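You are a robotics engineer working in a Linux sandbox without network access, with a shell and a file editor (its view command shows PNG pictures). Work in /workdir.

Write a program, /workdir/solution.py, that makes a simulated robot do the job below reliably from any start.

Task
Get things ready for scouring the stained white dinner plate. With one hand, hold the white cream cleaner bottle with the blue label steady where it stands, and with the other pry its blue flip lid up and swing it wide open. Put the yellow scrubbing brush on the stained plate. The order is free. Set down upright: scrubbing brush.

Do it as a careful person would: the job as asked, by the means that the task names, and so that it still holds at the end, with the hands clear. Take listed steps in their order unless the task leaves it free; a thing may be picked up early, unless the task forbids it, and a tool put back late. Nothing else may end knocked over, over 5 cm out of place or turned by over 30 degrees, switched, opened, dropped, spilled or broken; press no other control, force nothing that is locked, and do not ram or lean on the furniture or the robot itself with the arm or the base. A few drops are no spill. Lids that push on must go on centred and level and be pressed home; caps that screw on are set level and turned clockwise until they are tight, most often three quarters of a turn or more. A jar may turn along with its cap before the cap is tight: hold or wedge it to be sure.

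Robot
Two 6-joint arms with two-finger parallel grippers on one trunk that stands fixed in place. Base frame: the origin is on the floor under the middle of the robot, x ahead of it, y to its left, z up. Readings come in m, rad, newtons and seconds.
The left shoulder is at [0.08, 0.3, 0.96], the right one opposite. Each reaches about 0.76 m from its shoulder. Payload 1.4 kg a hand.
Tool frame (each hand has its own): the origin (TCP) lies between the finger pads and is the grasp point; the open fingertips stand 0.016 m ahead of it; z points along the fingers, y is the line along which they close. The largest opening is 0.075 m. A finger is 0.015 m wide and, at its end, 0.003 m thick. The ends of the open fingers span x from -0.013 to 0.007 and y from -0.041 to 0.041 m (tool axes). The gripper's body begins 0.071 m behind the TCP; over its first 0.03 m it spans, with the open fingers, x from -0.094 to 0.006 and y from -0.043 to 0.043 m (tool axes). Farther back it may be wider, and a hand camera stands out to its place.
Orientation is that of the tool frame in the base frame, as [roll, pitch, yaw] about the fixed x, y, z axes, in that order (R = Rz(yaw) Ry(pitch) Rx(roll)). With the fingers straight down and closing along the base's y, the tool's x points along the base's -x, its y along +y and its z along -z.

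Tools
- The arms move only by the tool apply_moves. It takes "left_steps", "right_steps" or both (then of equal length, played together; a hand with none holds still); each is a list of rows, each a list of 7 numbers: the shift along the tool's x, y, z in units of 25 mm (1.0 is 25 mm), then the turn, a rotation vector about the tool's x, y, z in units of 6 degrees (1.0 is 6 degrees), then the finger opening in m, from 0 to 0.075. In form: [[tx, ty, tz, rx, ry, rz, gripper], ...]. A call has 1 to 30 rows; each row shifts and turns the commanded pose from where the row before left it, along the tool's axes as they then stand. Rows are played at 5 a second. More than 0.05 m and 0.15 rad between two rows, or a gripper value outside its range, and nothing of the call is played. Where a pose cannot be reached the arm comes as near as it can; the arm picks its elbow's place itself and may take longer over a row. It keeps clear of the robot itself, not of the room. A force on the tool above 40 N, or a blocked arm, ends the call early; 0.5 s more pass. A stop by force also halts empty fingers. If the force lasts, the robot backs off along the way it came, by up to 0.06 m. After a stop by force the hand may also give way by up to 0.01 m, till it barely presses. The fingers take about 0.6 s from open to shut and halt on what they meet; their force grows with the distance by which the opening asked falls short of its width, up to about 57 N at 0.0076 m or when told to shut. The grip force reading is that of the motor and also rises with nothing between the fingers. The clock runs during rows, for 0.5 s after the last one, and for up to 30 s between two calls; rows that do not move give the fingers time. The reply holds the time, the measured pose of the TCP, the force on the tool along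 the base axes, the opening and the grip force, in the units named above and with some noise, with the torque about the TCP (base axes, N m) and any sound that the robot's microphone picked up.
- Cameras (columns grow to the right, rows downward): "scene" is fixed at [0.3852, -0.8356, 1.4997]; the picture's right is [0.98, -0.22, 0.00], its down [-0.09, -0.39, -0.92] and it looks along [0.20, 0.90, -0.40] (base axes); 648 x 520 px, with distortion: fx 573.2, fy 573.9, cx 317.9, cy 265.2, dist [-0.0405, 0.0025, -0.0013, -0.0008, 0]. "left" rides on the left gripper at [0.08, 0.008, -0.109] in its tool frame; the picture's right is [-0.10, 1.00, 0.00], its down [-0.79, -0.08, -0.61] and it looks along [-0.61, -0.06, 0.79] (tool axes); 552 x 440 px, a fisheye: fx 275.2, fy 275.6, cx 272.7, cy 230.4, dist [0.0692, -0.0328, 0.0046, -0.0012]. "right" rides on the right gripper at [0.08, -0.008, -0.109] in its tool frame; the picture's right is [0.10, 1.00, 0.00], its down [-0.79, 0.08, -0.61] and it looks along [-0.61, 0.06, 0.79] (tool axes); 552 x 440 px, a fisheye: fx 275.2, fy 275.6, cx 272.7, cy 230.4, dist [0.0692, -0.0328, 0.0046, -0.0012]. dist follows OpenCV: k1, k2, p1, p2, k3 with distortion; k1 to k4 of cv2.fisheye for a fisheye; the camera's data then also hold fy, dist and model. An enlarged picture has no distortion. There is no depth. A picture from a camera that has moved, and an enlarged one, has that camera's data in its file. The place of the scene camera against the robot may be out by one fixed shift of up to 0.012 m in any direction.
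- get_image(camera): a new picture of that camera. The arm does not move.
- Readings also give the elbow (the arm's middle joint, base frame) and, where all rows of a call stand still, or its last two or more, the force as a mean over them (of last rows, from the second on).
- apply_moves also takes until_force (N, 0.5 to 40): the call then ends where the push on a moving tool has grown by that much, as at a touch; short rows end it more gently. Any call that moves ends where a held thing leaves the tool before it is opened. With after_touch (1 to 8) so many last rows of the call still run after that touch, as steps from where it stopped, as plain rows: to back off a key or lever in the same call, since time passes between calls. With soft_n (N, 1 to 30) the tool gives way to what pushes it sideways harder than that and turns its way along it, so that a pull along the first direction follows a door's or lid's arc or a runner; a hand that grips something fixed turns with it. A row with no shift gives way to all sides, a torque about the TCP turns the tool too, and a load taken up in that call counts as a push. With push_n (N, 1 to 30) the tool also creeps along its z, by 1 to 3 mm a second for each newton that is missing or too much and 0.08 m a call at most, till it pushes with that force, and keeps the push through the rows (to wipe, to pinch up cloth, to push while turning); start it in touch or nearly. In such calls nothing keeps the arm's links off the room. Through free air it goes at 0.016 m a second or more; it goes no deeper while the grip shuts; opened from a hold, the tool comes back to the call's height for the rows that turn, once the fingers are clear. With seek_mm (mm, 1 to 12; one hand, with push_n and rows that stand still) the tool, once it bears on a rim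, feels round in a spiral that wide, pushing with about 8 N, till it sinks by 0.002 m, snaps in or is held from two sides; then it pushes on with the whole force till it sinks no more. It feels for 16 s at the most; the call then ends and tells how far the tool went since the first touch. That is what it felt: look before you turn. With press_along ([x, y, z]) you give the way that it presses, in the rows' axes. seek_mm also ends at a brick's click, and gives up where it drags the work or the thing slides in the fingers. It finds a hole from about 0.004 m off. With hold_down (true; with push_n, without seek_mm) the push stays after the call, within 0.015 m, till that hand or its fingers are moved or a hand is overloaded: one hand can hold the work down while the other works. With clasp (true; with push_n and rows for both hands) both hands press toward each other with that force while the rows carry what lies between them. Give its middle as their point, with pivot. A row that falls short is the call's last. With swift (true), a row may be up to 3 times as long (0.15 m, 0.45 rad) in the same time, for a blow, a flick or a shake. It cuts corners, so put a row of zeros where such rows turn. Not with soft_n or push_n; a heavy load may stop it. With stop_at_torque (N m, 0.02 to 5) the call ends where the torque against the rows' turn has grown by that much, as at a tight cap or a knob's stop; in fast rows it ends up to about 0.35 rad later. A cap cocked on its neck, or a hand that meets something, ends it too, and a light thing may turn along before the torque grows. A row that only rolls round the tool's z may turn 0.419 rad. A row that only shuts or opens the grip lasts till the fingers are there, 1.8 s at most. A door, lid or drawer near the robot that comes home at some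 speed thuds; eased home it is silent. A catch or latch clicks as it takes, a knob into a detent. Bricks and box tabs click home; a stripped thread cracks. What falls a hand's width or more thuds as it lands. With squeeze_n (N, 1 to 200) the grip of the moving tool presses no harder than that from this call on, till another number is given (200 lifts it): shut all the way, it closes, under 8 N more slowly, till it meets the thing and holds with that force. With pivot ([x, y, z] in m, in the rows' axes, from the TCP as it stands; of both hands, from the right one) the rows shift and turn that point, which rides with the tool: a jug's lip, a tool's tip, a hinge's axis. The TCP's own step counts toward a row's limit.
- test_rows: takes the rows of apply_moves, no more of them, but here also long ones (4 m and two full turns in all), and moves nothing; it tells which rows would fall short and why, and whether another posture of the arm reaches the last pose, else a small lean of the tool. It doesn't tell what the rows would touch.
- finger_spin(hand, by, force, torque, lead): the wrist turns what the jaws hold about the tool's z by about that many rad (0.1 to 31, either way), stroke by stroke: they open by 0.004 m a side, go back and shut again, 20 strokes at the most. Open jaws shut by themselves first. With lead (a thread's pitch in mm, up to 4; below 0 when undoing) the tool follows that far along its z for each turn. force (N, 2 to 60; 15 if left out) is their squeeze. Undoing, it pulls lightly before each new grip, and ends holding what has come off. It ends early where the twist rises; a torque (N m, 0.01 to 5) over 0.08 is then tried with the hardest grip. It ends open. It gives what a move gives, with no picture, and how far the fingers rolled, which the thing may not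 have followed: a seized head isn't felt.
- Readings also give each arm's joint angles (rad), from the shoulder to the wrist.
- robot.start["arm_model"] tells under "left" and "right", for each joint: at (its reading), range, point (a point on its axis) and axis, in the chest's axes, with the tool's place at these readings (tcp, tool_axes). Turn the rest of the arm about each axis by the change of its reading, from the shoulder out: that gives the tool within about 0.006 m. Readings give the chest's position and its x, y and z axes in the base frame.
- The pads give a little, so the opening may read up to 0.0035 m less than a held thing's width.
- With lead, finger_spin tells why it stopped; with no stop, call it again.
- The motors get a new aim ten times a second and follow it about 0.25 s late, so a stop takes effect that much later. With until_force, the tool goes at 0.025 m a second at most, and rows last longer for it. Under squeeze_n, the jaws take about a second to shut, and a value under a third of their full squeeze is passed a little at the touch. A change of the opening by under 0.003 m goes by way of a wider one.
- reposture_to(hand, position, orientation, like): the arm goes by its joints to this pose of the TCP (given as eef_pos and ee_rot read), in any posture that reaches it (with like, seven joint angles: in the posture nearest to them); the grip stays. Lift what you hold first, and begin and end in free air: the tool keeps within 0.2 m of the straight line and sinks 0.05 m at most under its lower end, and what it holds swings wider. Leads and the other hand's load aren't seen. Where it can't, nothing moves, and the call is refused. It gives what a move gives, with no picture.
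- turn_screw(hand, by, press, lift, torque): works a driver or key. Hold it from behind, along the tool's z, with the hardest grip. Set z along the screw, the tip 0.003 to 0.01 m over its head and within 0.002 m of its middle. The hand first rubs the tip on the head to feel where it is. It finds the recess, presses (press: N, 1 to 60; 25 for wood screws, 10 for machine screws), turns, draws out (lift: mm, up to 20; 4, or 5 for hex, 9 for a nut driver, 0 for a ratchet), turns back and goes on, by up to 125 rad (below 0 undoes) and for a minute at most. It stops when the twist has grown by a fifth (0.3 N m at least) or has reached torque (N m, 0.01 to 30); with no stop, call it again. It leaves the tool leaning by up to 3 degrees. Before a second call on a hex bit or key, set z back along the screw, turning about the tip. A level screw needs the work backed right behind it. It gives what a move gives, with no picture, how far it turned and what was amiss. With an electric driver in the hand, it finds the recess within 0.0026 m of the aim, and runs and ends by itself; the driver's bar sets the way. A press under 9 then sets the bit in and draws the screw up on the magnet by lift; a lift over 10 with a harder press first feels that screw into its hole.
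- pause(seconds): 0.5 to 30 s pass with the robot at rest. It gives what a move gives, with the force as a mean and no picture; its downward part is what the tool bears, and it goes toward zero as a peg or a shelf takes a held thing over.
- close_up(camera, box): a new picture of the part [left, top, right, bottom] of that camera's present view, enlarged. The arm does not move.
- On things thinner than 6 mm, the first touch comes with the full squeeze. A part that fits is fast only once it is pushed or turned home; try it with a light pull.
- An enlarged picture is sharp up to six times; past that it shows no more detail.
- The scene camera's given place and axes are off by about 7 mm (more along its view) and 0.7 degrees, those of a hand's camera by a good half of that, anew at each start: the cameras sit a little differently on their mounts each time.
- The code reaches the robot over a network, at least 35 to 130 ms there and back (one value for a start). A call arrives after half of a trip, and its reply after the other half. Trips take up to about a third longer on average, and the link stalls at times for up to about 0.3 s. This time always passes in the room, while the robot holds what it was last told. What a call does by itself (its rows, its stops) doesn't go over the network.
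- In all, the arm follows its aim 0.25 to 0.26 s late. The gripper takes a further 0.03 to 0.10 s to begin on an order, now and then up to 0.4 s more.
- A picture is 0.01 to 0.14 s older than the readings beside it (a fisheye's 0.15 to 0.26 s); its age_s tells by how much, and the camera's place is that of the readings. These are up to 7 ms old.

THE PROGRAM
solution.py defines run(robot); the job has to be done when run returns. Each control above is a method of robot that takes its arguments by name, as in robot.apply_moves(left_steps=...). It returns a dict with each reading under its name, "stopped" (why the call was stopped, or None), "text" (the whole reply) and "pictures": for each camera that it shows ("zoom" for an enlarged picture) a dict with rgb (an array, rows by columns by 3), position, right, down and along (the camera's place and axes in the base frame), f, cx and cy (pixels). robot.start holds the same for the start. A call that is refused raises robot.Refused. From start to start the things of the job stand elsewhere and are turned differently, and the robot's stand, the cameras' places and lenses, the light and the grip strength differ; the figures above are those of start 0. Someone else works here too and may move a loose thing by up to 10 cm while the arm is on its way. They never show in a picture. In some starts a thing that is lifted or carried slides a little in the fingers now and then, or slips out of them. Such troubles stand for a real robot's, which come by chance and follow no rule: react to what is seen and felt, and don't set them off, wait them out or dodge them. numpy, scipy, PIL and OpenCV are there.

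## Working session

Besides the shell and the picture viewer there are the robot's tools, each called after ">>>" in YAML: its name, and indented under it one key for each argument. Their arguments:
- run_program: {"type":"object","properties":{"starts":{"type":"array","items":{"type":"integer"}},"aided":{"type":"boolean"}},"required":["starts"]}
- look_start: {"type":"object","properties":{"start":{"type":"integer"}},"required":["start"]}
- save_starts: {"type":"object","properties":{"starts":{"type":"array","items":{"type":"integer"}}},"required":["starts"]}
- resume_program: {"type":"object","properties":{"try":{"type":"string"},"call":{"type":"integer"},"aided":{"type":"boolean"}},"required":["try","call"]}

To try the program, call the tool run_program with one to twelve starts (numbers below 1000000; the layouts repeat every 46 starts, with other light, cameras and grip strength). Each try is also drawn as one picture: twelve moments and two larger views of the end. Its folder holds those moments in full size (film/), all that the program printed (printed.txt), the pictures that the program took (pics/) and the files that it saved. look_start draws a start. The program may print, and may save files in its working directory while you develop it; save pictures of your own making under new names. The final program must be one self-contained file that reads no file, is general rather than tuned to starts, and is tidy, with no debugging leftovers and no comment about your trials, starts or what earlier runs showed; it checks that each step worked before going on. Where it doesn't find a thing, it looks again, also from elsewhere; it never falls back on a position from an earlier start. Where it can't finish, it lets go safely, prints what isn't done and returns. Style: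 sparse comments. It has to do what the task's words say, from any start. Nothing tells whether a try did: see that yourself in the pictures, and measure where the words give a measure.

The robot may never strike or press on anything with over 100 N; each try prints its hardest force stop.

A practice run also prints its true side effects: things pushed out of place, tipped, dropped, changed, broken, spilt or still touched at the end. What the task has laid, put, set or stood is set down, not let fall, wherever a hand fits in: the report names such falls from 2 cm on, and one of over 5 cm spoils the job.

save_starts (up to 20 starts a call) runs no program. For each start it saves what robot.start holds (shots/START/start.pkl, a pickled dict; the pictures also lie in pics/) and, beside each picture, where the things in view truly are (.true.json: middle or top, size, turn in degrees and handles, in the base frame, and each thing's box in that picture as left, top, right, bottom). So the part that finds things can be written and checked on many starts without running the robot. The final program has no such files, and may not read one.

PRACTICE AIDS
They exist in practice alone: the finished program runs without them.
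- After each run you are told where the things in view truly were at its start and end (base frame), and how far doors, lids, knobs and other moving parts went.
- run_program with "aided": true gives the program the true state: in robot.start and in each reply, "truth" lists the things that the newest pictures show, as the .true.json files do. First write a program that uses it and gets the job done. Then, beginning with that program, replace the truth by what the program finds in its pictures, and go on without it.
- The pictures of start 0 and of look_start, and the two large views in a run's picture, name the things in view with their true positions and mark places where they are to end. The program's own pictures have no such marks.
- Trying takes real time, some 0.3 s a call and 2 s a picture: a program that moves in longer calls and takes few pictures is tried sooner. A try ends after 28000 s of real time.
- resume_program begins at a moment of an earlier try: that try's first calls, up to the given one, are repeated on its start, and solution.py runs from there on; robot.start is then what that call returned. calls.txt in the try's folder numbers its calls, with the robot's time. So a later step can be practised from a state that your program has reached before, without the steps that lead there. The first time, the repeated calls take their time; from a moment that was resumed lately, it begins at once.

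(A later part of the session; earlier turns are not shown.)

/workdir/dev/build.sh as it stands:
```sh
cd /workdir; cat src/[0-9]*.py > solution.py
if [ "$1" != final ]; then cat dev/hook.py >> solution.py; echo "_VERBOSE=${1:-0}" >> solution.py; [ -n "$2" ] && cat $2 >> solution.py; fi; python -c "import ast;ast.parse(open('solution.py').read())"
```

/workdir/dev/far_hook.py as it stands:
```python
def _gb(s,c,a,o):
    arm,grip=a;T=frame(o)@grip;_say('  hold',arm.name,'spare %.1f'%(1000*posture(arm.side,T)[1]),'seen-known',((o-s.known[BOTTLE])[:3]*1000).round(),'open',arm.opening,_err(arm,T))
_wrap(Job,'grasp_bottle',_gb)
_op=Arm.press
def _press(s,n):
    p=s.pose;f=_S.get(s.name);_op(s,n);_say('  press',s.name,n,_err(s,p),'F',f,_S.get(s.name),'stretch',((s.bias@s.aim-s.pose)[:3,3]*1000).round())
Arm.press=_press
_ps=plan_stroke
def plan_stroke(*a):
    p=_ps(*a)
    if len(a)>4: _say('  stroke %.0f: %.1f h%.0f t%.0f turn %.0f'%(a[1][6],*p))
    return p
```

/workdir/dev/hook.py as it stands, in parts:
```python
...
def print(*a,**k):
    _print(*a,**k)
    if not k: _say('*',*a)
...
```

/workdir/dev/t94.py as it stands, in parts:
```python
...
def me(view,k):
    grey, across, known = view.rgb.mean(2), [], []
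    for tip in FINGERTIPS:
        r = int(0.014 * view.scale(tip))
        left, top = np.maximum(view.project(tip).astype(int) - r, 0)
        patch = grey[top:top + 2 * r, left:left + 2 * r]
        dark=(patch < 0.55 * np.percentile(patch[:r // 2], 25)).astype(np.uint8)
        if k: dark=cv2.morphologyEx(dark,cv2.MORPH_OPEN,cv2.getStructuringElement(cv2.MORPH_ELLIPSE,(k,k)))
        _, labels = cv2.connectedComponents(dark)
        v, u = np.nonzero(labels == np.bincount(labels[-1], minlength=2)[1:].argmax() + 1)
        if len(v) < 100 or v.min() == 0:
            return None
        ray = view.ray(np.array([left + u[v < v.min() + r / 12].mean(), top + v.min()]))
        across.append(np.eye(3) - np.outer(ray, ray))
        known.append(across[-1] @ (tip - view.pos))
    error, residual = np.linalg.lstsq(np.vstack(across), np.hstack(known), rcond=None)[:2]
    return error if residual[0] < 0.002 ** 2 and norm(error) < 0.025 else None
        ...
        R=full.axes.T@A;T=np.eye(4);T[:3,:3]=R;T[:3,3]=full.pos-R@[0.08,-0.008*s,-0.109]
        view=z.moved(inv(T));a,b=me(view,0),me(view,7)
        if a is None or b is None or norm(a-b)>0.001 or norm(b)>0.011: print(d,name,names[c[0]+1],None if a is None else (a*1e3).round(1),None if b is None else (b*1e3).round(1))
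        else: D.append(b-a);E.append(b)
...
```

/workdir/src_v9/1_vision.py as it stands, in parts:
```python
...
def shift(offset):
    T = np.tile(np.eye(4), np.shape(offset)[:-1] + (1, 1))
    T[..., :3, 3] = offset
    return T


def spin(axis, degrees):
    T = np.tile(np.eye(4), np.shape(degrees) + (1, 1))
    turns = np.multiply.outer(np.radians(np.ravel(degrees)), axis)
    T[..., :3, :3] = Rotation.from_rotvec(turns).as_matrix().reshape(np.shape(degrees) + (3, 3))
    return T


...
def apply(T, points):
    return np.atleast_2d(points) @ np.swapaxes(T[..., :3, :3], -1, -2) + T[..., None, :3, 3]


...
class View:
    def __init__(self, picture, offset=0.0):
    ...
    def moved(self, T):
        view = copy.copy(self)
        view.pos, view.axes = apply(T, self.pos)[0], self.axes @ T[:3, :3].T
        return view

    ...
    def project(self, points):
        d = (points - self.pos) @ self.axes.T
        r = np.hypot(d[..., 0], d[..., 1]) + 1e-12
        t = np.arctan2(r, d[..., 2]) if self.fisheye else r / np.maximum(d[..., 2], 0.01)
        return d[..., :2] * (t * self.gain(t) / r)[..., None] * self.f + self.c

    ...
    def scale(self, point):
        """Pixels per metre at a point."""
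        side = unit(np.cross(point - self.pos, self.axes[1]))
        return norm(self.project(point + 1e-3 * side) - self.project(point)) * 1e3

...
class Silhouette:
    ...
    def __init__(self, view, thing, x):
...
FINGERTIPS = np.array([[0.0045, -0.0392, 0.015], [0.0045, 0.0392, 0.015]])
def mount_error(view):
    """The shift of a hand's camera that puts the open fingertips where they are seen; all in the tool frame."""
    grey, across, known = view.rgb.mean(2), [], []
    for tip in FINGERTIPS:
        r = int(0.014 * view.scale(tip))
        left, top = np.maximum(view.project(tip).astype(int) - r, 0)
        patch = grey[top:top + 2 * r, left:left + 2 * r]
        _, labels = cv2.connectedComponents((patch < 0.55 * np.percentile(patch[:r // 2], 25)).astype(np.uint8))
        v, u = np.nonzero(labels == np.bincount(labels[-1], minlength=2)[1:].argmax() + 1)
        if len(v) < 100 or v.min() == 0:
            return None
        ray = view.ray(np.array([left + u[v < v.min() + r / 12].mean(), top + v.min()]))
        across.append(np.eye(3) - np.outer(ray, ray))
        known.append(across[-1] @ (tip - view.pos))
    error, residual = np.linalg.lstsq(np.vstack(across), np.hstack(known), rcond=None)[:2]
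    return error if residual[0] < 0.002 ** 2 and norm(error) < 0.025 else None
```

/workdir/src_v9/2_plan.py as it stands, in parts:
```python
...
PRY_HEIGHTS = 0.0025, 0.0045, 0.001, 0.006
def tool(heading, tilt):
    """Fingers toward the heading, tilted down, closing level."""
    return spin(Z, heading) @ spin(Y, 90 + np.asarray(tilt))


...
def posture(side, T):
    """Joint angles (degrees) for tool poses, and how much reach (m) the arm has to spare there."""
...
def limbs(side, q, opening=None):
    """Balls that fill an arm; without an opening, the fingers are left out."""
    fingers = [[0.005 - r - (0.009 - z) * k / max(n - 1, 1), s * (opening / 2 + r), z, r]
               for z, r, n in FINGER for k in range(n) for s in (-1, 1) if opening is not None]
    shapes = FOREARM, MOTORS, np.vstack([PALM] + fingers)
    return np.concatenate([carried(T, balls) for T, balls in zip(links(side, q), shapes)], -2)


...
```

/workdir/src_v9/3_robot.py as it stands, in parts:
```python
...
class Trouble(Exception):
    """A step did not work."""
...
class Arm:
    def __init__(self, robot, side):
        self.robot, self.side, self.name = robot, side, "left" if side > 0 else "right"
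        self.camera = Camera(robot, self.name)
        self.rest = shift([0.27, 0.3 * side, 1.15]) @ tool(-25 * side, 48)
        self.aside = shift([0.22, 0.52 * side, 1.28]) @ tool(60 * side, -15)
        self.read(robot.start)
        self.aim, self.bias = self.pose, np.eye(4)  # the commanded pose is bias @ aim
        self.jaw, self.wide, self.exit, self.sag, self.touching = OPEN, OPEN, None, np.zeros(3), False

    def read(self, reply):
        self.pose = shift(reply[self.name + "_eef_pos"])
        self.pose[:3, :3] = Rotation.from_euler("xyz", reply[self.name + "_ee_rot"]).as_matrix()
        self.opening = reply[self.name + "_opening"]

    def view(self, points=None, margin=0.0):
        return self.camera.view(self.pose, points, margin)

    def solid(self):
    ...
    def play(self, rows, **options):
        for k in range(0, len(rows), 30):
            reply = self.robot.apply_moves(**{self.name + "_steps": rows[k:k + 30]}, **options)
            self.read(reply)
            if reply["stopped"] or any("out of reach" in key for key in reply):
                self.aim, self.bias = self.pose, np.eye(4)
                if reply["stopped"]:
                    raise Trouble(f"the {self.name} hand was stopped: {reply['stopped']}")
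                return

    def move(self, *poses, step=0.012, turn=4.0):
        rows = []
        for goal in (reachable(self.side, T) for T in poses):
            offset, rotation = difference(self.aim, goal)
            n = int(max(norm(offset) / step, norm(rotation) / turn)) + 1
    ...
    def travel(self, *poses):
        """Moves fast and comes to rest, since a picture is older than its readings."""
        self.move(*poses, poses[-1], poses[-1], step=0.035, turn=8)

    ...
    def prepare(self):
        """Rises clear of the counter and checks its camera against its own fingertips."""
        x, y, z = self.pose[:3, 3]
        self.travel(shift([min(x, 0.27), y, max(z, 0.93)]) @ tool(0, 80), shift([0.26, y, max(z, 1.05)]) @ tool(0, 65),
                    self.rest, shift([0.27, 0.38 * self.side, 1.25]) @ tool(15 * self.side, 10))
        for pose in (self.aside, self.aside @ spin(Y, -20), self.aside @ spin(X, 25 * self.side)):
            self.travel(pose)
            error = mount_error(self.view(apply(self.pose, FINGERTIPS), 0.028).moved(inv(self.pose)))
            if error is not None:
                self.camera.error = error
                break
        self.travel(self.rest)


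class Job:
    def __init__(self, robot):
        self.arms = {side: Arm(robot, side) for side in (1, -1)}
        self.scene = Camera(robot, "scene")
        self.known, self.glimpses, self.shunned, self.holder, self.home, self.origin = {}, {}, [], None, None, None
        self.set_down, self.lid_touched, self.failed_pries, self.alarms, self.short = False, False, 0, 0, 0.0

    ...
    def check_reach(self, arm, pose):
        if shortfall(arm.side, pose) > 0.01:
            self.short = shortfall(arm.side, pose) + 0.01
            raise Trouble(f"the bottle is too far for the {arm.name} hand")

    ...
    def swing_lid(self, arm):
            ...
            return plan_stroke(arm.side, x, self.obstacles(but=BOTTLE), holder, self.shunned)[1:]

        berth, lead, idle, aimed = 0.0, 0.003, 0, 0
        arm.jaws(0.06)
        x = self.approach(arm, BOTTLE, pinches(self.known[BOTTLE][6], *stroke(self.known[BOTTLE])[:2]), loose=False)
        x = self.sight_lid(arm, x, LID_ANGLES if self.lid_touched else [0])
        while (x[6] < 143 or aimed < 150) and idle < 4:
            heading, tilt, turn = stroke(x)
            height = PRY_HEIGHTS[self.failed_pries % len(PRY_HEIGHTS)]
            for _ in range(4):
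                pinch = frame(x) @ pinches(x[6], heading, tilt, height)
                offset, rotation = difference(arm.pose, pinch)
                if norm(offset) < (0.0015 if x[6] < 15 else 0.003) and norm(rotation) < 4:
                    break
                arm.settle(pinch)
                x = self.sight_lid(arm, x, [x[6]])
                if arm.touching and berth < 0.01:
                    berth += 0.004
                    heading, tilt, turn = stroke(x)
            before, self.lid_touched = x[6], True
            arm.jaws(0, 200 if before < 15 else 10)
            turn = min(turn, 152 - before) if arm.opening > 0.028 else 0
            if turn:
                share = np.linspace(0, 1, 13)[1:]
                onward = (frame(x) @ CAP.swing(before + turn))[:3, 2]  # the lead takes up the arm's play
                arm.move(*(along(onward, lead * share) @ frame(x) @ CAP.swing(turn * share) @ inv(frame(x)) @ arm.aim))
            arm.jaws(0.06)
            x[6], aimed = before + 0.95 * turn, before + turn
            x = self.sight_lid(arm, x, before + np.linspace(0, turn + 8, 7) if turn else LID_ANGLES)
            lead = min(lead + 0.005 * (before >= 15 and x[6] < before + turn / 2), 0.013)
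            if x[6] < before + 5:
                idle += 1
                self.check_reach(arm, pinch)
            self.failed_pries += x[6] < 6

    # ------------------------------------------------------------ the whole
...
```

```bash
cd /workdir && python - <<'E'
import sys
sys.path.insert(0,'dev');from ed import *
sub(V,'''        _, labels = cv2.connectedComponents((patch < 0.55 * np.percentile(patch[:r // 2], 25)).astype(np.uint8))
''','''        dark = (patch < 0.55 * np.percentile(patch[:r // 2], 25)).astype(np.uint8)
        disc = cv2.getStructuringElement(cv2.MORPH_ELLIPSE, (7, 7))  # wipes out thin dark lines behind the finger
        _, labels = cv2.connectedComponents(cv2.morphologyEx(dark, cv2.MORPH_OPEN, disc))
''')
sub(R,'''        for pose in (self.aside, self.aside @ spin(Y, -20), self.aside @ spin(X, 25 * self.side)):
            self.travel(pose)
            error = mount_error(self.view(apply(self.pose, FINGERTIPS), 0.028).moved(inv(self.pose)))
            if error is not None:
                self.camera.error = error
                break
        self.travel(self.rest)
''','''        errors = []
        for tilt in (-20, -10, 0):  # the median over three backgrounds
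            self.travel(self.aside @ spin(Y, tilt))
            error = mount_error(self.view(apply(self.pose, FINGERTIPS), 0.028).moved(inv(self.pose)))
            errors += [error] * (error is not None)
        if errors:
            self.camera.error = np.median(errors, 0)
        self.travel(self.rest)
''')
sub(R,'''    def __init__(self, robot, side):
        self.robot, self.side, self.name = robot, side, "left" if side > 0 else "right"
''','''    def __init__(self, robot, side, pair):
        self.robot, self.side, self.pair, self.name = robot, side, pair, "left" if side > 0 else "right"
''')
sub(R,'''        self.read(robot.start)
        self.aim, self.bias = self.pose, np.eye(4)  # the commanded pose is bias @ aim
''','''        self.reset(robot.start)
''')
sub(R,'''    def view(self, points=None, margin=0.0):
        return self.camera.view(self.pose, points, margin)
''','''    def reset(self, reply):
        self.read(reply)
        self.aim, self.bias = self.pose, np.eye(4)  # the commanded pose is bias @ aim

    def view(self, points=None, margin=0.0):
        return self.camera.view(self.pose, points, margin)
''')
sub(R,'''            self.read(reply)
            if reply["stopped"] or any("out of reach" in key for key in reply):
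                self.aim, self.bias = self.pose, np.eye(4)
                if reply["stopped"]:
                    raise Trouble(f"the {self.name} hand was stopped: {reply['stopped']}")
                return
''','''            if reply["stopped"]:
                for arm in self.pair.values():  # a stop leaves both hands aimed at where they are
                    arm.reset(reply)
                raise Trouble(f"the {self.name} hand was stopped: {reply['stopped']}")
            if any("out of reach" in key for key in reply):
                return self.reset(reply)
            self.read(reply)
''')
sub(R,'''        self.arms = {side: Arm(robot, side) for side in (1, -1)}
''','''        self.arms = {}
        self.arms.update({side: Arm(robot, side, self.arms) for side in (1, -1)})
''')
sub(R,'''self.set_down, self.lid_touched, self.failed_pries, self.alarms, self.short = False, False, 0, 0, 0.0''','''self.set_down, self.lid_touched, self.pries, self.alarms, self.short = False, False, 0, 0, 0.0''')
sub(R,'''PRY_HEIGHTS[self.failed_pries % len(PRY_HEIGHTS)]''','''PRY_HEIGHTS[self.pries % len(PRY_HEIGHTS)]''')
sub(R,'''            before, self.lid_touched = x[6], True
''','''            before, self.lid_touched = x[6], True
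            self.pries += before < 15
''')
sub(R,'''                self.check_reach(arm, pinch)
            self.failed_pries += x[6] < 6
''','''                self.check_reach(arm, pinch)
''')
E
python - <<'E'
ns={}
exec(''.join(open('/workdir/src/%s'%f).read() for f in ('1_vision.py','2_plan.py','3_robot.py')),ns)
globals().update(ns)
for side in (1,-1):
    a=shift([0.22, 0.52 * side, 1.28]) @ tool(60 * side, -15)
    for t in (-20,-10,0,10):
        T=a@spin(Y,t);q,r=posture(side,T);b=limbs(side,q,0.075);print(side,t,q.round(),r.round(3),T[:3,2].round(2),(b[:,2]+b[:,3]).max().round(3),(b[:,0]+b[:,3]).max().round(3))
E
cat dev/hook.py | head -90
```

```text
1 -20 [ 45. -53. 144. -36.  12.   9.] 0.297 [0.41 0.71 0.57] 1.325 0.267
1 -10 [ 44. -54. 134. -16.  14.   7.] 0.259 [0.45 0.78 0.42] 1.352 0.268
1 0 [ 44. -51. 123.   2.  16.   4.] 0.217 [0.48 0.84 0.26] 1.386 0.268
1 10 [ 44. -45. 111.  19.  16.   1.] 0.174 [0.5  0.86 0.09] 1.419 0.268
-1 -20 [-45. -53. 144. -36. -12.  -9.] 0.297 [ 0.41 -0.71  0.57] 1.325 0.267
-1 -10 [-44. -54. 134. -16. -14.  -7.] 0.259 [ 0.45 -0.78  0.42] 1.352 0.268
-1 0 [-44. -51. 123.   2. -16.  -4.] 0.217 [ 0.48 -0.84  0.26] 1.386 0.268
-1 10 [-44. -45. 111.  19. -16.  -1.] 0.174 [ 0.5  -0.86  0.09] 1.419 0.268


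import pickle as _pk, time as _tm
_S=dict(truth={},n=0,calls=0,log=open('dbg.txt','w'))
def _say(*a): print(*a,file=_S['log'],flush=True)
def _tx(thing):
    T=_S['truth']
    if thing.name in('bottle','lid'):
        t=T.get('cream cleaner');l=T.get('cream cleaner flip lid',{})
        return None if t is None else np.array([*t['centre'][:2],t['centre'][2]+0.1025,t['tilt'],0,t['yaw'],l.get('now',0)])
    t=T.get('scrubbing brush' if thing.name=='brush' else 'dinner plate')
    return None if t is None else np.array([*t['centre'][:2],t['foot_top_z'][0],t['tilt'],0,t['yaw']])
def _f(x): return '-' if x is None else '[%.0f %.0f %.0f|%.1f %.1f %.1f'%(*x[:3]*1000,*x[3:6])+('|%.0f]'%x[6] if len(x)>6 else ']')
_locate=locate
def locate(view,thing,guesses,radius,spread):
    q,x=_locate(view,thing,guesses,radius,spread)
    if thing is not CAP: _log(view,thing,guesses,radius,spread,q,x)
    return q,x
_ll=locate_lid
def locate_lid(view,x0,angles):
    q,x=_ll(view,x0,angles);_log(view,CAP,[x0],list(angles),None,q,x);return q,x
def _log(view,thing,guesses,radius,spread,q,x):
    _S['n']+=1
    im=view.rgb.astype(np.uint8).copy();im[...,1]=np.where(view.clear<.5,np.minimum(im[...,1],215)+40,im[...,1]);S=Silhouette(view,thing,x);i,j,sh,n=S.outline(thing.grain);P=thing.placed(x,S.vertices)
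    for u in view.project(P[i]*(1-sh)+P[j]*sh): cv2.circle(im,(int(u[0]*16),int(u[1]*16)),20,(255,0,0),-1,cv2.LINE_AA,4)
    cv2.imwrite('fit%02d.jpg'%_S['n'],im[...,::-1])
    v=copy.copy(view);v.rgb=v.rgb.round().astype(np.uint8);v.clear=v.clear.astype(np.uint8)
    _pk.dump((v.__dict__,type(thing).__name__,guesses,radius,spread,q,x,_tx(thing)),open('fit%02d.pkl'%_S['n'],'wb'))
    _say('fit%02d c%d'%(_S['n'],_S['calls']),type(thing).__name__,'q%.2f'%q,_f(x),'true',_f(_tx(thing)),'S' if norm(view.pos-_S['scene'])<0.05 else 'H',radius if thing is not CAP else '')
class _Spy:
    def __init__(s,r): s._r=r;s.start=r.start;_S['scene']=np.array(r.start.get('pictures',{}).get('scene',{}).get('position',[0.385,-0.836,1.5]));s.Refused=r.Refused
    def __getattr__(s,k):
        def f(**a):
            r=getattr(s._r,k)(**a);_S['calls']+=1
            for n in('left','right'): _S[n]=r.get(n+'_contact_force',_S.get(n))
            for t in r.get('truth',[]): _S['truth'][t['name']]=t
            if r.get('stopped') or any('reach' in n for n in r) or 'sound' in r['text'].lower(): _say('c%d'%_S['calls'],k,r['stopped'],[l[:150] for l in r['text'].split('\n') if 'reach' in l or 'sound' in l.lower()])
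            return r
        return f
def _wrap(cls,name,fn):
    old=getattr(cls,name)
    def new(s,*a,**k):
        c=_S['calls'];out=old(s,*a,**k);fn(s,c,a,out);return out
    setattr(cls,name,new)
def _err(s,T): o,r=difference(T,s.pose);return f'{(o*1000).round(1)} {r.round(1)}'
_wrap(Arm,"settle",lambda s,c,a,o:_say('  settle',s.name,(_S['calls']-c)//2,_err(s,a[0]),'stretch',((s.bias@s.aim-s.pose)[:3,3]*1000).round(),'F',_S.get(s.name),'TOUCH' if s.touching else ''))
_wrap(Arm,'jaws',lambda s,c,a,o:_say('  c%d jaws'%_S['calls'],s.name,a,s.opening,_err(s,s.aim)) if a[0]==0 or _VERBOSE else 0)
_wrap(Arm,'lower',lambda s,c,a,o:_say('  lower',_S['calls']-c,_err(s,s.aim),s.opening))
_wrap(Arm,'prepare',lambda s,c,a,o:_say('  mount',s.name,(s.camera.error*1000).round(1)))
def _carry(s,*poses):
    z=[]
    for p in poses: _oc(s,p);z.append(round((s.pose-p)[2,3]*1000))
    _say('  carry',z)
_oc=Arm.carry;Arm.carry=_carry
_Q=[]
def _ql(s,c,a,o): _Q.append((len(a),posture(s.side,s.aim)[0],posture(s.side,s.pose)[0],s.jaw));_pk.dump(_Q,open('q.pkl','wb'))
_wrap(Arm,'move',_ql)
def _ht(G): return 'h%.0f t%.0f r%.0f'%(azimuth(G[:3,2]),np.degrees(np.arcsin(-G[2,2])),np.degrees(np.arcsin(G[2,1]*.99999)))
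_pb,_pr,_ph=plan_placing,plan_righting,plan_hold
def _pl(n,p): _say('plan %s %.1f'%(n,p[0]),*((p[1],_ht(p[2]),'w%.0f'%(p[3]*1000),_f(p[4])) if p[1] else ()));return p
def plan_placing(*a): return _pl('brush',_pb(*a))
def plan_righting(*a): return _pl('right',_pr(*a))
def plan_hold(*a):
    p=_ph(*a);_say('plan hold %.1f'%p[0],*((p[1],_ht(p[2]),'z%.0f'%(p[2][2,3]*1000)) if p[1] else ()));return p
_print=print
def print(*a,**k):
    _print(*a,**k)
    if not k: _say('*',*a)
_run=run
def run(robot):
    _run(_Spy(robot))
_pc=plan_centring
def plan_centring(*a): return _pl('centre',_pc(*a))
_wrap(Arm,'slide',lambda s,c,a,o:_say('  slide',_err(s,a[0])))
```

```bash
cd /workdir && sed -i 's/for tilt in (-20, -10, 0):/for tilt in (0, -20, -10):/' src/3_robot.py && bash dev/build.sh 0 dev/far_hook.py
```

```text
(no output)
```

>>> run_program:
  starts: [1317,1330,1363,1409]
  aided: true

```text
start 1317: the program ran to its end; ended at 460 s after 303 calls; force stops 0; side effects: none; picture: runs/081_start1317/film.png
truly, at the start (base frame, m): cream cleaner middle [0.519, 0.079, 1.003], turned -21.0 degrees; cream cleaner flip lid middle [0.519, 0.079, 1.11], turned to -0.0 degrees (shut 0.0, open 150.0); scrubbing brush middle [0.384, -0.188, 0.942], turned 170.0 degrees; dinner plate middle [0.659, -0.288, 0.912], turned -98.0 degrees; dishwasher power button middle [0.345, 0.18, 0.771], slid to -0.0 (shut 0.0, open 0.002); dishwasher program dial middle [0.336, 0.12, 0.777], turned to 0.0 degrees (shut 0.0, open 240.0); middle cupboard drawer middle [0.556, -0.486, 0.771], slid to 0.0 (shut 0.0, open 0.473); dishwasher start button middle [0.345, -0.16, 0.771], slid to -0.0 (shut 0.0, open 0.002); teaspoon middle [0.6, -0.65, 0.907], turned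 -90.0 degrees
truly, at the end (base frame, m): cream cleaner middle [0.522, 0.08, 1.003], turned -21.0 degrees; cream cleaner flip lid middle [0.536, 0.116, 1.114], turned to 150.0 degrees (shut 0.0, open 150.0); scrubbing brush middle [0.665, -0.289, 0.948], turned -178.0 degrees; dinner plate middle [0.66, -0.288, 0.912], turned -98.0 degrees; dishwasher power button middle [0.345, 0.18, 0.771], slid to -0.0 (shut 0.0, open 0.002); dishwasher program dial middle [0.336, 0.12, 0.777], turned to 0.0 degrees (shut 0.0, open 240.0); dishwasher start button middle [0.345, -0.16, 0.771], slid to -0.0 (shut 0.0, open 0.002)
truly, parts that move: cream cleaner flip lid turns from 0 (shut) to 150 (open) degrees: -0 at the start, -0 to 150 on the way, 150 at the end; dishwasher power button slides from 0 (shut) to 2 (open) mm: -0 at the start, -0 to -0 on the way, -0 at the end; dishwasher program dial turns from 0 (shut) to 240 (open) degrees: 0 at the start, 0 to 0 on the way, 0 at the end; middle cupboard drawer slides from 0 (shut) to 473 (open) mm: 0 at the start, 0 to 0 on the way, 0 at the end; dishwasher start button slides from 0 (shut) to 2 (open) mm: -0 at the start, -0 to -0 on the way, -0 at the end

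start 1330: the program ran to its end; ended at 311 s after 216 calls; force stops 0; side effects: none; picture: runs/081_start1330/film.png
truly, at the start (base frame, m): cream cleaner middle [0.64, -0.118, 1.003], turned -47.0 degrees; cream cleaner flip lid middle [0.64, -0.118, 1.11], turned to -0.0 degrees (shut 0.0, open 150.0); scrubbing brush middle [0.471, -0.336, 0.942], turned 32.0 degrees; dinner plate middle [0.622, -0.609, 0.912], turned -135.0 degrees; dishwasher program dial middle [0.464, -0.223, 0.777], turned to 0.0 degrees (shut 0.0, open 240.0); dishwasher start button middle [0.272, -0.428, 0.771], slid to -0.0 (shut 0.0, open 0.002); dishwasher power button middle [0.512, -0.187, 0.771], slid to -0.0 (shut 0.0, open 0.002)
truly, at the end (base frame, m): cream cleaner middle [0.641, -0.12, 1.003], turned -49.0 degrees; cream cleaner flip lid middle [0.67, -0.094, 1.114], turned to 147.5 degrees (shut 0.0, open 150.0); scrubbing brush middle [0.626, -0.609, 0.948], turned -28.0 degrees; dinner plate middle [0.624, -0.61, 0.912], turned -135.0 degrees; dishwasher program dial middle [0.464, -0.223, 0.777], turned to 0.0 degrees (shut 0.0, open 240.0)
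truly, parts that move: cream cleaner flip lid turns from 0 (shut) to 150 (open) degrees: -0 at the start, -0 to 147.5 on the way, 147.5 at the end; dishwasher program dial turns from 0 (shut) to 240 (open) degrees: 0 at the start, 0 to 0 on the way, 0 at the end; dishwasher start button slides from 0 (shut) to 2 (open) mm: -0 at the start, -0 to -0 on the way, -0 at the end; dishwasher power button slides from 0 (shut) to 2 (open) mm: -0 at the start, -0 to -0 on the way, -0 at the end; pull nozzle slides from 0 (shut) to 4 (open) mm: -0 at the start, -0 to -0 on the way, -0 at the end

start 1363: the program ran to its end; ended at 399 s after 277 calls; force stops 0; side effects: none; picture: runs/081_start1363/film.png
truly, at the start (base frame, m): cream cleaner middle [0.519, 0.079, 1.003], turned -21.0 degrees; cream cleaner flip lid middle [0.519, 0.079, 1.11], turned to -0.0 degrees (shut 0.0, open 150.0); scrubbing brush middle [0.384, -0.188, 0.942], turned 170.0 degrees; dinner plate middle [0.659, -0.288, 0.912], turned -98.0 degrees; dishwasher power button middle [0.345, 0.18, 0.771], slid to -0.0 (shut 0.0, open 0.002); dishwasher program dial middle [0.336, 0.12, 0.777], turned to 0.0 degrees (shut 0.0, open 240.0); middle cupboard drawer middle [0.556, -0.486, 0.771], slid to 0.0 (shut 0.0, open 0.473); dishwasher start button middle [0.345, -0.16, 0.771], slid to -0.0 (shut 0.0, open 0.002); teaspoon middle [0.6, -0.65, 0.907], turned -90.0 degrees
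truly, at the end (base frame, m): cream cleaner middle [0.522, 0.081, 1.003], turned -24.0 degrees; cream cleaner flip lid middle [0.537, 0.117, 1.114], turned to 148.8 degrees (shut 0.0, open 150.0); scrubbing brush middle [0.659, -0.287, 0.948], turned 178.0 degrees; dinner plate middle [0.659, -0.288, 0.912], turned -98.0 degrees; dishwasher power button middle [0.345, 0.18, 0.771], slid to -0.0 (shut 0.0, open 0.002); dishwasher program dial middle [0.336, 0.12, 0.777], turned to 0.0 degrees (shut 0.0, open 240.0); dishwasher start button middle [0.345, -0.16, 0.771], slid to -0.0 (shut 0.0, open 0.002)
truly, parts that move: cream cleaner flip lid turns from 0 (shut) to 150 (open) degrees: -0 at the start, -0 to 148.8 on the way, 148.8 at the end; dishwasher power button slides from 0 (shut) to 2 (open) mm: -0 at the start, -0 to -0 on the way, -0 at the end; dishwasher program dial turns from 0 (shut) to 240 (open) degrees: 0 at the start, 0 to 0 on the way, 0 at the end; middle cupboard drawer slides from 0 (shut) to 473 (open) mm: 0 at the start, 0 to 0 on the way, 0 at the end; dishwasher start button slides from 0 (shut) to 2 (open) mm: -0 at the start, -0 to -0 on the way, -0 at the end

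start 1409: the program ran to its end; ended at 500 s after 335 calls; force stops 0; side effects: none; picture: runs/081_start1409/film.png
truly, at the start (base frame, m): cream cleaner middle [0.519, 0.079, 1.003], turned -21.0 degrees; cream cleaner flip lid middle [0.519, 0.079, 1.11], turned to -0.0 degrees (shut 0.0, open 150.0); scrubbing brush middle [0.384, -0.188, 0.942], turned 170.0 degrees; dinner plate middle [0.659, -0.288, 0.912], turned -98.0 degrees; dishwasher power button middle [0.345, 0.18, 0.771], slid to -0.0 (shut 0.0, open 0.002); dishwasher program dial middle [0.336, 0.12, 0.777], turned to 0.0 degrees (shut 0.0, open 240.0); middle cupboard drawer middle [0.556, -0.486, 0.771], slid to 0.0 (shut 0.0, open 0.473); dishwasher start button middle [0.345, -0.16, 0.771], slid to -0.0 (shut 0.0, open 0.002); teaspoon middle [0.6, -0.65, 0.907], turned -90.0 degrees
truly, at the end (base frame, m): cream cleaner middle [0.522, 0.077, 1.003], turned -21.0 degrees; cream cleaner flip lid middle [0.536, 0.114, 1.114], turned to 150.0 degrees (shut 0.0, open 150.0); scrubbing brush middle [0.659, -0.29, 0.948], turned -178.0 degrees; dinner plate middle [0.659, -0.288, 0.912], turned -98.0 degrees; dishwasher power button middle [0.345, 0.18, 0.771], slid to -0.0 (shut 0.0, open 0.002); dishwasher program dial middle [0.336, 0.12, 0.777], turned to 0.0 degrees (shut 0.0, open 240.0); dishwasher start button middle [0.345, -0.16, 0.771], slid to -0.0 (shut 0.0, open 0.002)
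truly, parts that move: cream cleaner flip lid turns from 0 (shut) to 150 (open) degrees: -0 at the start, -0 to 150 on the way, 150 at the end; dishwasher power button slides from 0 (shut) to 2 (open) mm: -0 at the start, -0 to -0 on the way, -0 at the end; dishwasher program dial turns from 0 (shut) to 240 (open) degrees: 0 at the start, 0 to 0 on the way, 0 at the end; middle cupboard drawer slides from 0 (shut) to 473 (open) mm: 0 at the start, 0 to 0 on the way, 0 at the end; dishwasher start button slides from 0 (shut) to 2 (open) mm: -0 at the start, -0 to -0 on the way, -0 at the end
```

```bash
cd /workdir && python dev/sum.py 081 | cut -c1-1100; grep -H mount runs/081*/dbg.txt; grep -h "jaws right (0, 200)" runs/081_start1317/dbg.txt; bash dev/build.sh final; cp solution.py dev/final_v10.py; rm -rf src_v10; cp -r src src_v10; awk 'length>120' solution.py; python -m pyflakes solution.py; grep -n "#" solution.py | cut -c1-170
```

```text
1317(29) |brush 0.0 -1 h180 t37 r0 w60 J26 |hold 6.8 1 h0 t4 r0 z-89 J45 0/0 J39 21/23 19/23 20/23 J40 42/51 44/51 J40 62/65 64/65 66/65 J40 74/79 76/79 77/79 J40 94/93 95/93 94/93 J40 108/106 107/106 104/106 J40 121/120 120/120 118/120 J40 128/132 127/132 J40 139/141 J40 149/150 S152/150
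1330(42) |brush 0.3 -1 h0 t30 r0 w60 J26 |hold 8.2 1 h-7 t4 r0 z-89 J46 0/0 J39 21/24 22/24 J40 46/45 45/45 46/45 J40 67/67 J40 85/91 J40 105/110 J40 121/120 121/121 J40 141/140 J40 154/147 S153/148
1363(29) |brush 0.3 -1 h180 t37 r0 w60 J26 |hold 8.2 1 h-7 t4 r0 z-89 J46 0/0 J39 1/0 J39 21/23 19/23 20/23 J40 43/49 44/49 46/49 J40 68/73 71/73 J40 91/96 93/96 94/96 J40 104/109 J40 120/122 J40 132/134 J40 145/142 J40 155/149 S153/149
1409(29) |brush 0.3 -1 h180 t37 r0 w60 J25 |hold 8.1 1 h0 t4 r0 z-89 J45 0/0 J39 21/24 20/24 J40 48/54 49/54 50/54 51/54 J40 66/70 68/70 69/70 70/70 J40 78/84 80/84 81/84 82/84 J40 94/99 97/99 96/99 J40 109/112 J40 123/125 122/125 J40 132/136 J40 136/147 136/148 J40 146/150 J40 146/150 S152/150
runs/081_start1317/dbg.txt:  mount left [ 2.8 -1.7 -5.8]
runs/081_start1317/dbg.txt:  mount right [-4.  -1.8  4.7]
runs/081_start1330/dbg.txt:  mount left [0. 0. 0.]
runs/081_start1330/dbg.txt:  mount right [-6.1  3.3  2.9]
runs/081_start1363/dbg.txt:  mount left [-0.7  2.2  4.9]
runs/081_start1363/dbg.txt:  mount right [2.1 1.  0.9]
runs/081_start1409/dbg.txt:  mount left [-0.5 -2.4 -2.7]
runs/081_start1409/dbg.txt:  mount right [-4.3  1.7  3.5]
  c41 jaws right (0, 200) 0.0255 [-0.2 -0.1  0.1] [-0.  0. -0.]
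  c141 jaws right (0, 200) 0.0388 [-0.1 -0.2  0.3] [ 0.1 -0.  -0. ]
60:# ---------------------------------------------------------------- pictures
262:# ---------------------------------------------------------------- the things, as convex parts
271:    least, likely, sure = 0.3, 0.45, 0.62  # qualities of a fit: to follow it, to accept it, to look no further
307:    fallen, propped, leaning = 105.5, 80, 25  # its roll: handle on the counter, on the plate's rim, in the air
445:        disc = cv2.getStructuringElement(cv2.MORPH_ELLIPSE, (7, 7))  # wipes out thin dark lines behind the finger
457:# ---------------------------------------------------------------- arms and plans
592:Grips = namedtuple("Grips", "poses costs opening")  # tool poses in the brush's frame
708:    cost += (np.minimum(tilt + 6, 0) / 12) ** 2  # from far below, the bottle's shoulder hides the lid
768:# ---------------------------------------------------------------- the robot
806:        self.aim, self.bias = self.pose, np.eye(4)  # the commanded pose is bias @ aim
818:                for arm in self.pair.values():  # a stop leaves both hands aimed at where they are
900:        for tilt in (0, -20, -10):  # the median over three backgrounds
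921:    # ------------------------------------------------------------ looking
969:                if agrees and thing is BRUSH and camera is not self.scene:  # a hand's camera misjudges far places
978:        if thing is BRUSH and (norm(x[3:5]) > 6 or self.off_centre(x) < 0.06):  # wholly or partly on the plate
1025:    # ------------------------------------------------------------ coming and going
1053:    # ------------------------------------------------------------ the brush
1131:    # ------------------------------------------------------------ the bottle
1169:        if short or norm(place - bottle) > 0.025:  # less may be the fixed camera's error, so the hand tries first
1174:        holder.press(4 if grip[2, 3] > SHOULDER else 2)  # held by its shoulder, only its foot keeps it from tipping
1225:                onward = (frame(x) @ CAP.swing(before + turn))[:3, 2]  # the lead takes up the arm's play
1235:    # ------------------------------------------------------------ the whole
python3.13: No module named pyflakes
```

```bash
cd /workdir && ls runs/081_start1330/pics | head -24 | tr '\n' ' '; cat > dev/t93.py <<'E'
import sys,json,pickle,numpy as np,cv2
from PIL import Image
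ns={}
exec(''.join(open('src/%s'%f).read() for f in ('1_vision.py','2_plan.py','3_robot.py')),ns)
globals().update(ns)
d='runs/081_start1330/'
def load(n):
    p=json.load(open(d+'pics/'+n+'.json'));p['rgb']=np.array(Image.open(d+'pics/'+n+'.png').convert('RGB'));return p
s=-1
full=View(load('004_left'));z=View(load('005_zoom'))
A=np.array([[0.10*s,1.0,0],[-0.79,0.08*s,-0.61],[-0.61,0.06*s,0.79]]);u,_,v=np.linalg.svd(A);A=u@v
R=full.axes.T@A;T=np.eye(4);T[:3,:3]=R;T[:3,3]=full.pos-R@[0.08,-0.008*s,-0.109]
view=z.moved(inv(T));print(mount_error(view))
grey=view.rgb.mean(2);out=load('005_zoom')['rgb'].copy();o2=out.copy()
for tip in FINGERTIPS:
    r = int(0.014 * view.scale(tip))
    left, top = np.maximum(view.project(tip).astype(int) - r, 0)
    patch = grey[top:top + 2 * r, left:left + 2 * r]
    dark=(patch < 0.55 * np.percentile(patch[:r // 2], 25)).astype(np.uint8)
    v,u=np.nonzero(dark);out[top+v,left+u,0]=200
    print(r,np.percentile(patch[:r // 2], 25))
Image.fromarray(np.hstack([o2,out])).resize((1656,828)).save('dev/m.png')
E
python dev/t93.py
```

```text
000_left.json 000_left.png 000_right.json 000_right.png 000_scene.json 000_scene.png 004_left.json 004_left.png 005_zoom.json 005_zoom.png 007_zoom.json 007_zoom.png 009_zoom.json 009_zoom.png 015_right.json 015_right.png 016_zoom.json 016_zoom.png 018_zoom.json 018_zoom.png 020_zoom.json 020_zoom.png 023_scene.json 023_scene.png None
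54 129.76889
56 92.402855
```

View /workdir/dev/m.png

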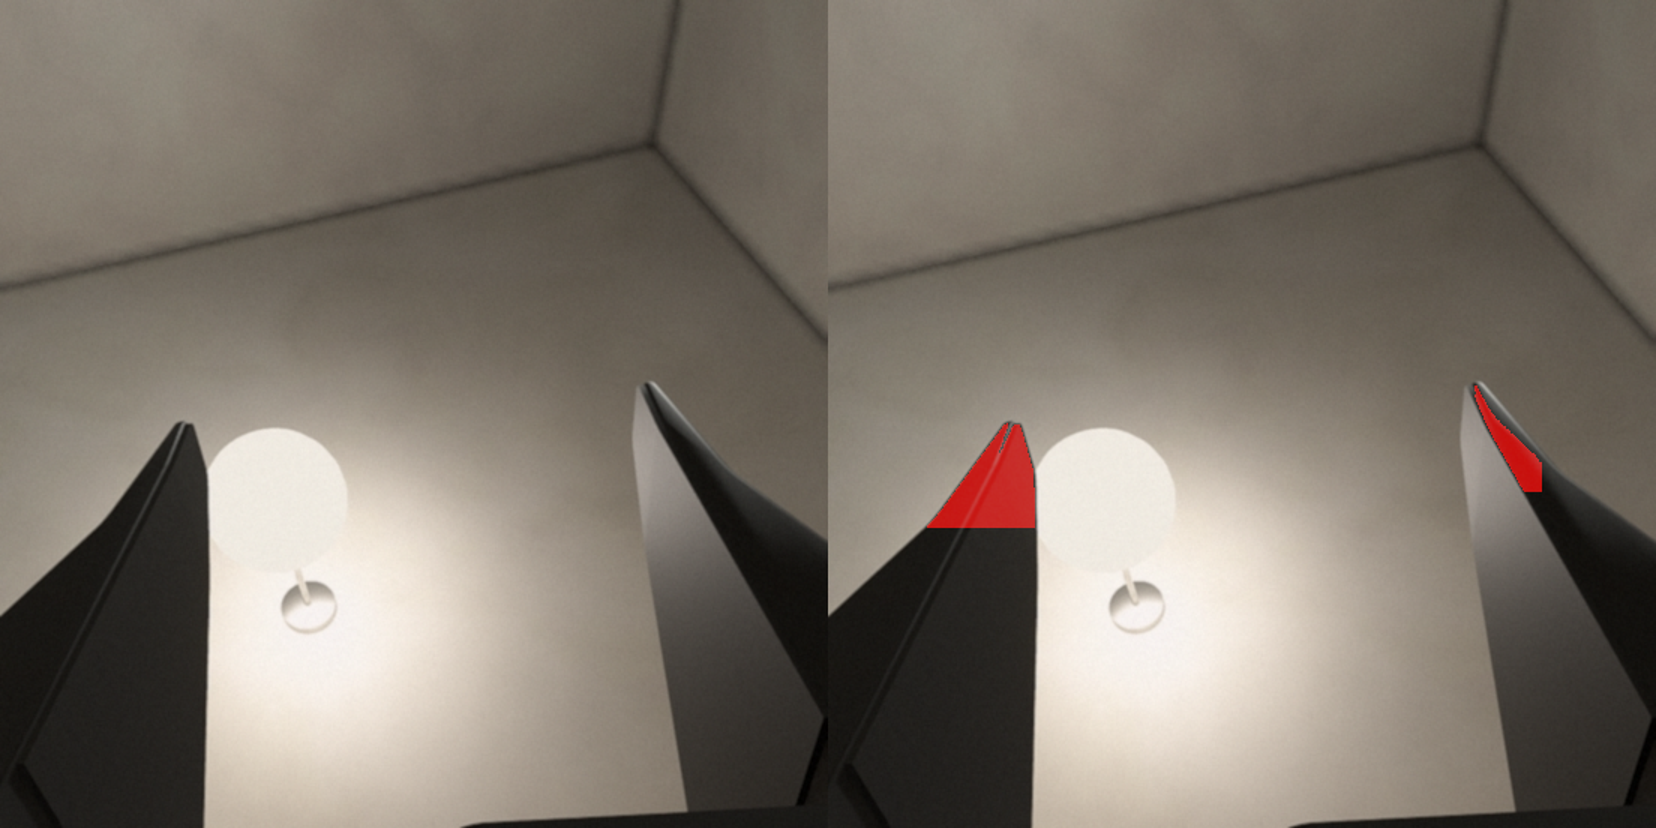

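```bash
cd /workdir && python - <<'E'
s=open('dev/t94.py').read()
s=s.replace("""view=z.moved(inv(T));a,b=me(view,0),me(view,7)
        if a is None or b is None or norm(a-b)>0.001 or norm(b)>0.011: print(d,name,names[c[0]+1],None if a is None else (a*1e3).round(1),None if b is None else (b*1e3).round(1))""","""view=z.moved(inv(T));L=[me(view,k) for k in (0,3,4,5,7)];a,b=L[0],L[3]
        if any(e is None for e in L) or np.ptp(L,axis=0).max()>0.001: print(d[5:-6],name,*[None if e is None else (e*1e3).round(1) for e in L])""")
s=s.replace("MORPH_ELLIPSE,(k,k)","MORPH_ELLIPSE if k>4 else cv2.MORPH_RECT,(k,k)")
open('dev/t94.py','w').write(s)
E
python dev/t94.py
```

```text
081_start1409 right [-3.5  2.4  0.5] [-4.4  2.   2. ] [-4.3  1.8  2.1] [-4.5  2.   2.1] [-4.5  2.1  2.1]
081_start1363 right None [2.5 0.5 0.3] [2.8 0.2 0.5] [2.5 0.5 0.3] [2.4 0.5 0.4]
081_start1330 left [-5.6 -2.2  1.7] [-5.4 -2.4  2.5] [-4.5 -2.9  2.2] [-4.5 -2.8  1.9] None
081_start1317 right [ 11.7   4.6 -20.7] [-3.4 -1.6  4.6] [-3.2 -1.9  4.8] [-3.4 -1.6  4.6] [-3.4 -1.6  4.7]
079_start1390 right None [ 1.8 -3.   2. ] [ 1.9 -3.3  2.2] [ 1.7 -3.   2.1] [ 1.7 -3.   2.2]
064_start823 right None [ 5.  -2.4 -3.2] [ 5.2 -2.7 -3. ] [ 5.  -2.4 -3.1] [ 5.  -2.4 -3.1]
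064_start817 right None [ 3.4 -1.1  4.3] [ 3.7 -1.4  4.6] [ 3.4 -1.1  4.4] [ 3.3 -1.1  4.5]
064_start806 right [ 6.7  6.7 -8.8] [-3.1  1.9  8.4] [-2.9  1.6  8.6] [-3.2  1.9  8.5] [-3.2  1.9  8.5]
063_start792 right [  7.9  10.5 -15.6] [-2.9  4.8  3.8] [-2.7  4.5  4. ] [-3.1  4.8  3.9] [-3.1  4.8  4. ]
063_start787 left [-2.8 -2.8 -1.8] [-2.8 -2.7 -1.1] [-2.5 -2.9 -0.8] [-2.8 -2.7 -1.3] [-2.8 -2.7 -1.3]
063_start783 right [ 4.4  3.9 -4.1] [-0.9  1.4  5. ] [-0.7  1.2  5.1] [-1.   1.4  4.9] [-1.1  1.4  5. ]
062_start734 right None [-2.2  1.6 -3.8] [-2.1  1.3 -3.6] [-2.4  1.6 -3.8] [-2.4  1.6 -3.8]
062_start732 left [-3.1  0.5  6.3] [-2.9  0.4  6.5] [-2.3  0.   6.3] [-2.3  0.2  6.1] [-1.9 -0.3  7.1]
062_start722 right None [-6.   0.6  2.4] [-5.7  0.3  2.6] [-6.   0.6  2.4] [-6.   0.6  2.4]
060_start562 right [-3.8  0.6 -2.9] [-5.2 -0.  -0.6] [-5.  -0.3 -0.3] [-5.3 -0.  -0.5] [-5.3 -0.  -0.4]
059_start346 right [ 2.1  2.  -3.7] [ 0.5  1.3 -0.9] [ 0.8  1.  -0.6] [ 0.3  1.2 -0.8] [ 0.2  1.2 -0.7]
057_start363 right None [-4.   2.7  2.3] [-3.8  2.4  2.4] [-4.1  2.7  2.2] [-4.1  2.7  2.2]
057_start317 right None [ 3.7 -0.4  1.4] [ 3.9 -0.7  1.6] [ 3.7 -0.4  1.5] [ 3.6 -0.4  1.6]
055_start240 right None [-2.3  3.1  4.7] [-2.1  2.8  4.9] [-2.4  3.1  4.7] [-2.5  3.1  4.7]
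055_start228 right None [-0.   0.5 -5.6] [ 0.3  0.2 -5.3] [-0.1  0.6 -5.4] [-0.1  0.6 -5.4]
055_start226 left [-2.7 -0.5  3.1] [-2.5 -0.6  3.6] [-2.  -1.   3.8] [-2.1 -0.8  3.7] [-1.4 -1.2  3.3]
055_start225 right None [ 0.7 -1.2 -0.9] [ 0.8 -1.5 -0.8] [ 0.6 -1.1 -0.8] [ 0.5 -1.1 -0.7]
054_start213 right [-4.8 -0.7  4.5] [-7.3 -1.8  8.9] [-7.1 -2.1  9. ] [-7.5 -1.8  8.8] [-7.5 -1.8  8.8]
054_start210 right None [ 0.8 -2.9  4.5] [ 1.  -3.2  4.7] [ 0.8 -2.9  4.6] [ 0.7 -2.9  4.6]
411 [-0.03395621  0.00081792  0.05779232] [0.03196137 0.01557091 0.05196671] [-1.69606762  0.16208451 -0.30420604] [3.33157242 2.57042561 3.98502664]
```

```bash
cd /workdir && python - <<'E'
import sys
sys.path.insert(0,'dev');from ed import *
sub(V,'''        disc = cv2.getStructuringElement(cv2.MORPH_ELLIPSE, (7, 7))  # wipes out thin dark lines behind the finger
        _, labels = cv2.connectedComponents(cv2.morphologyEx(dark, cv2.MORPH_OPEN, disc))
''','''        dark = cv2.morphologyEx(dark, cv2.MORPH_OPEN, np.ones((3, 3), np.uint8))  # less thin lines behind the finger
        _, labels = cv2.connectedComponents(dark)
''')
E
sed -i 's/# less thin lines behind the finger/# drops thin lines in the background/' src/1_vision.py
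python dev/t93.py; bash dev/build.sh final; cp solution.py dev/final_v10.py; rm -rf src_v10; cp -r src src_v10; awk 'length>120' solution.py
```

```text
[-0.00536524 -0.00235232  0.00254084]
54 129.76889
56 92.402855
```

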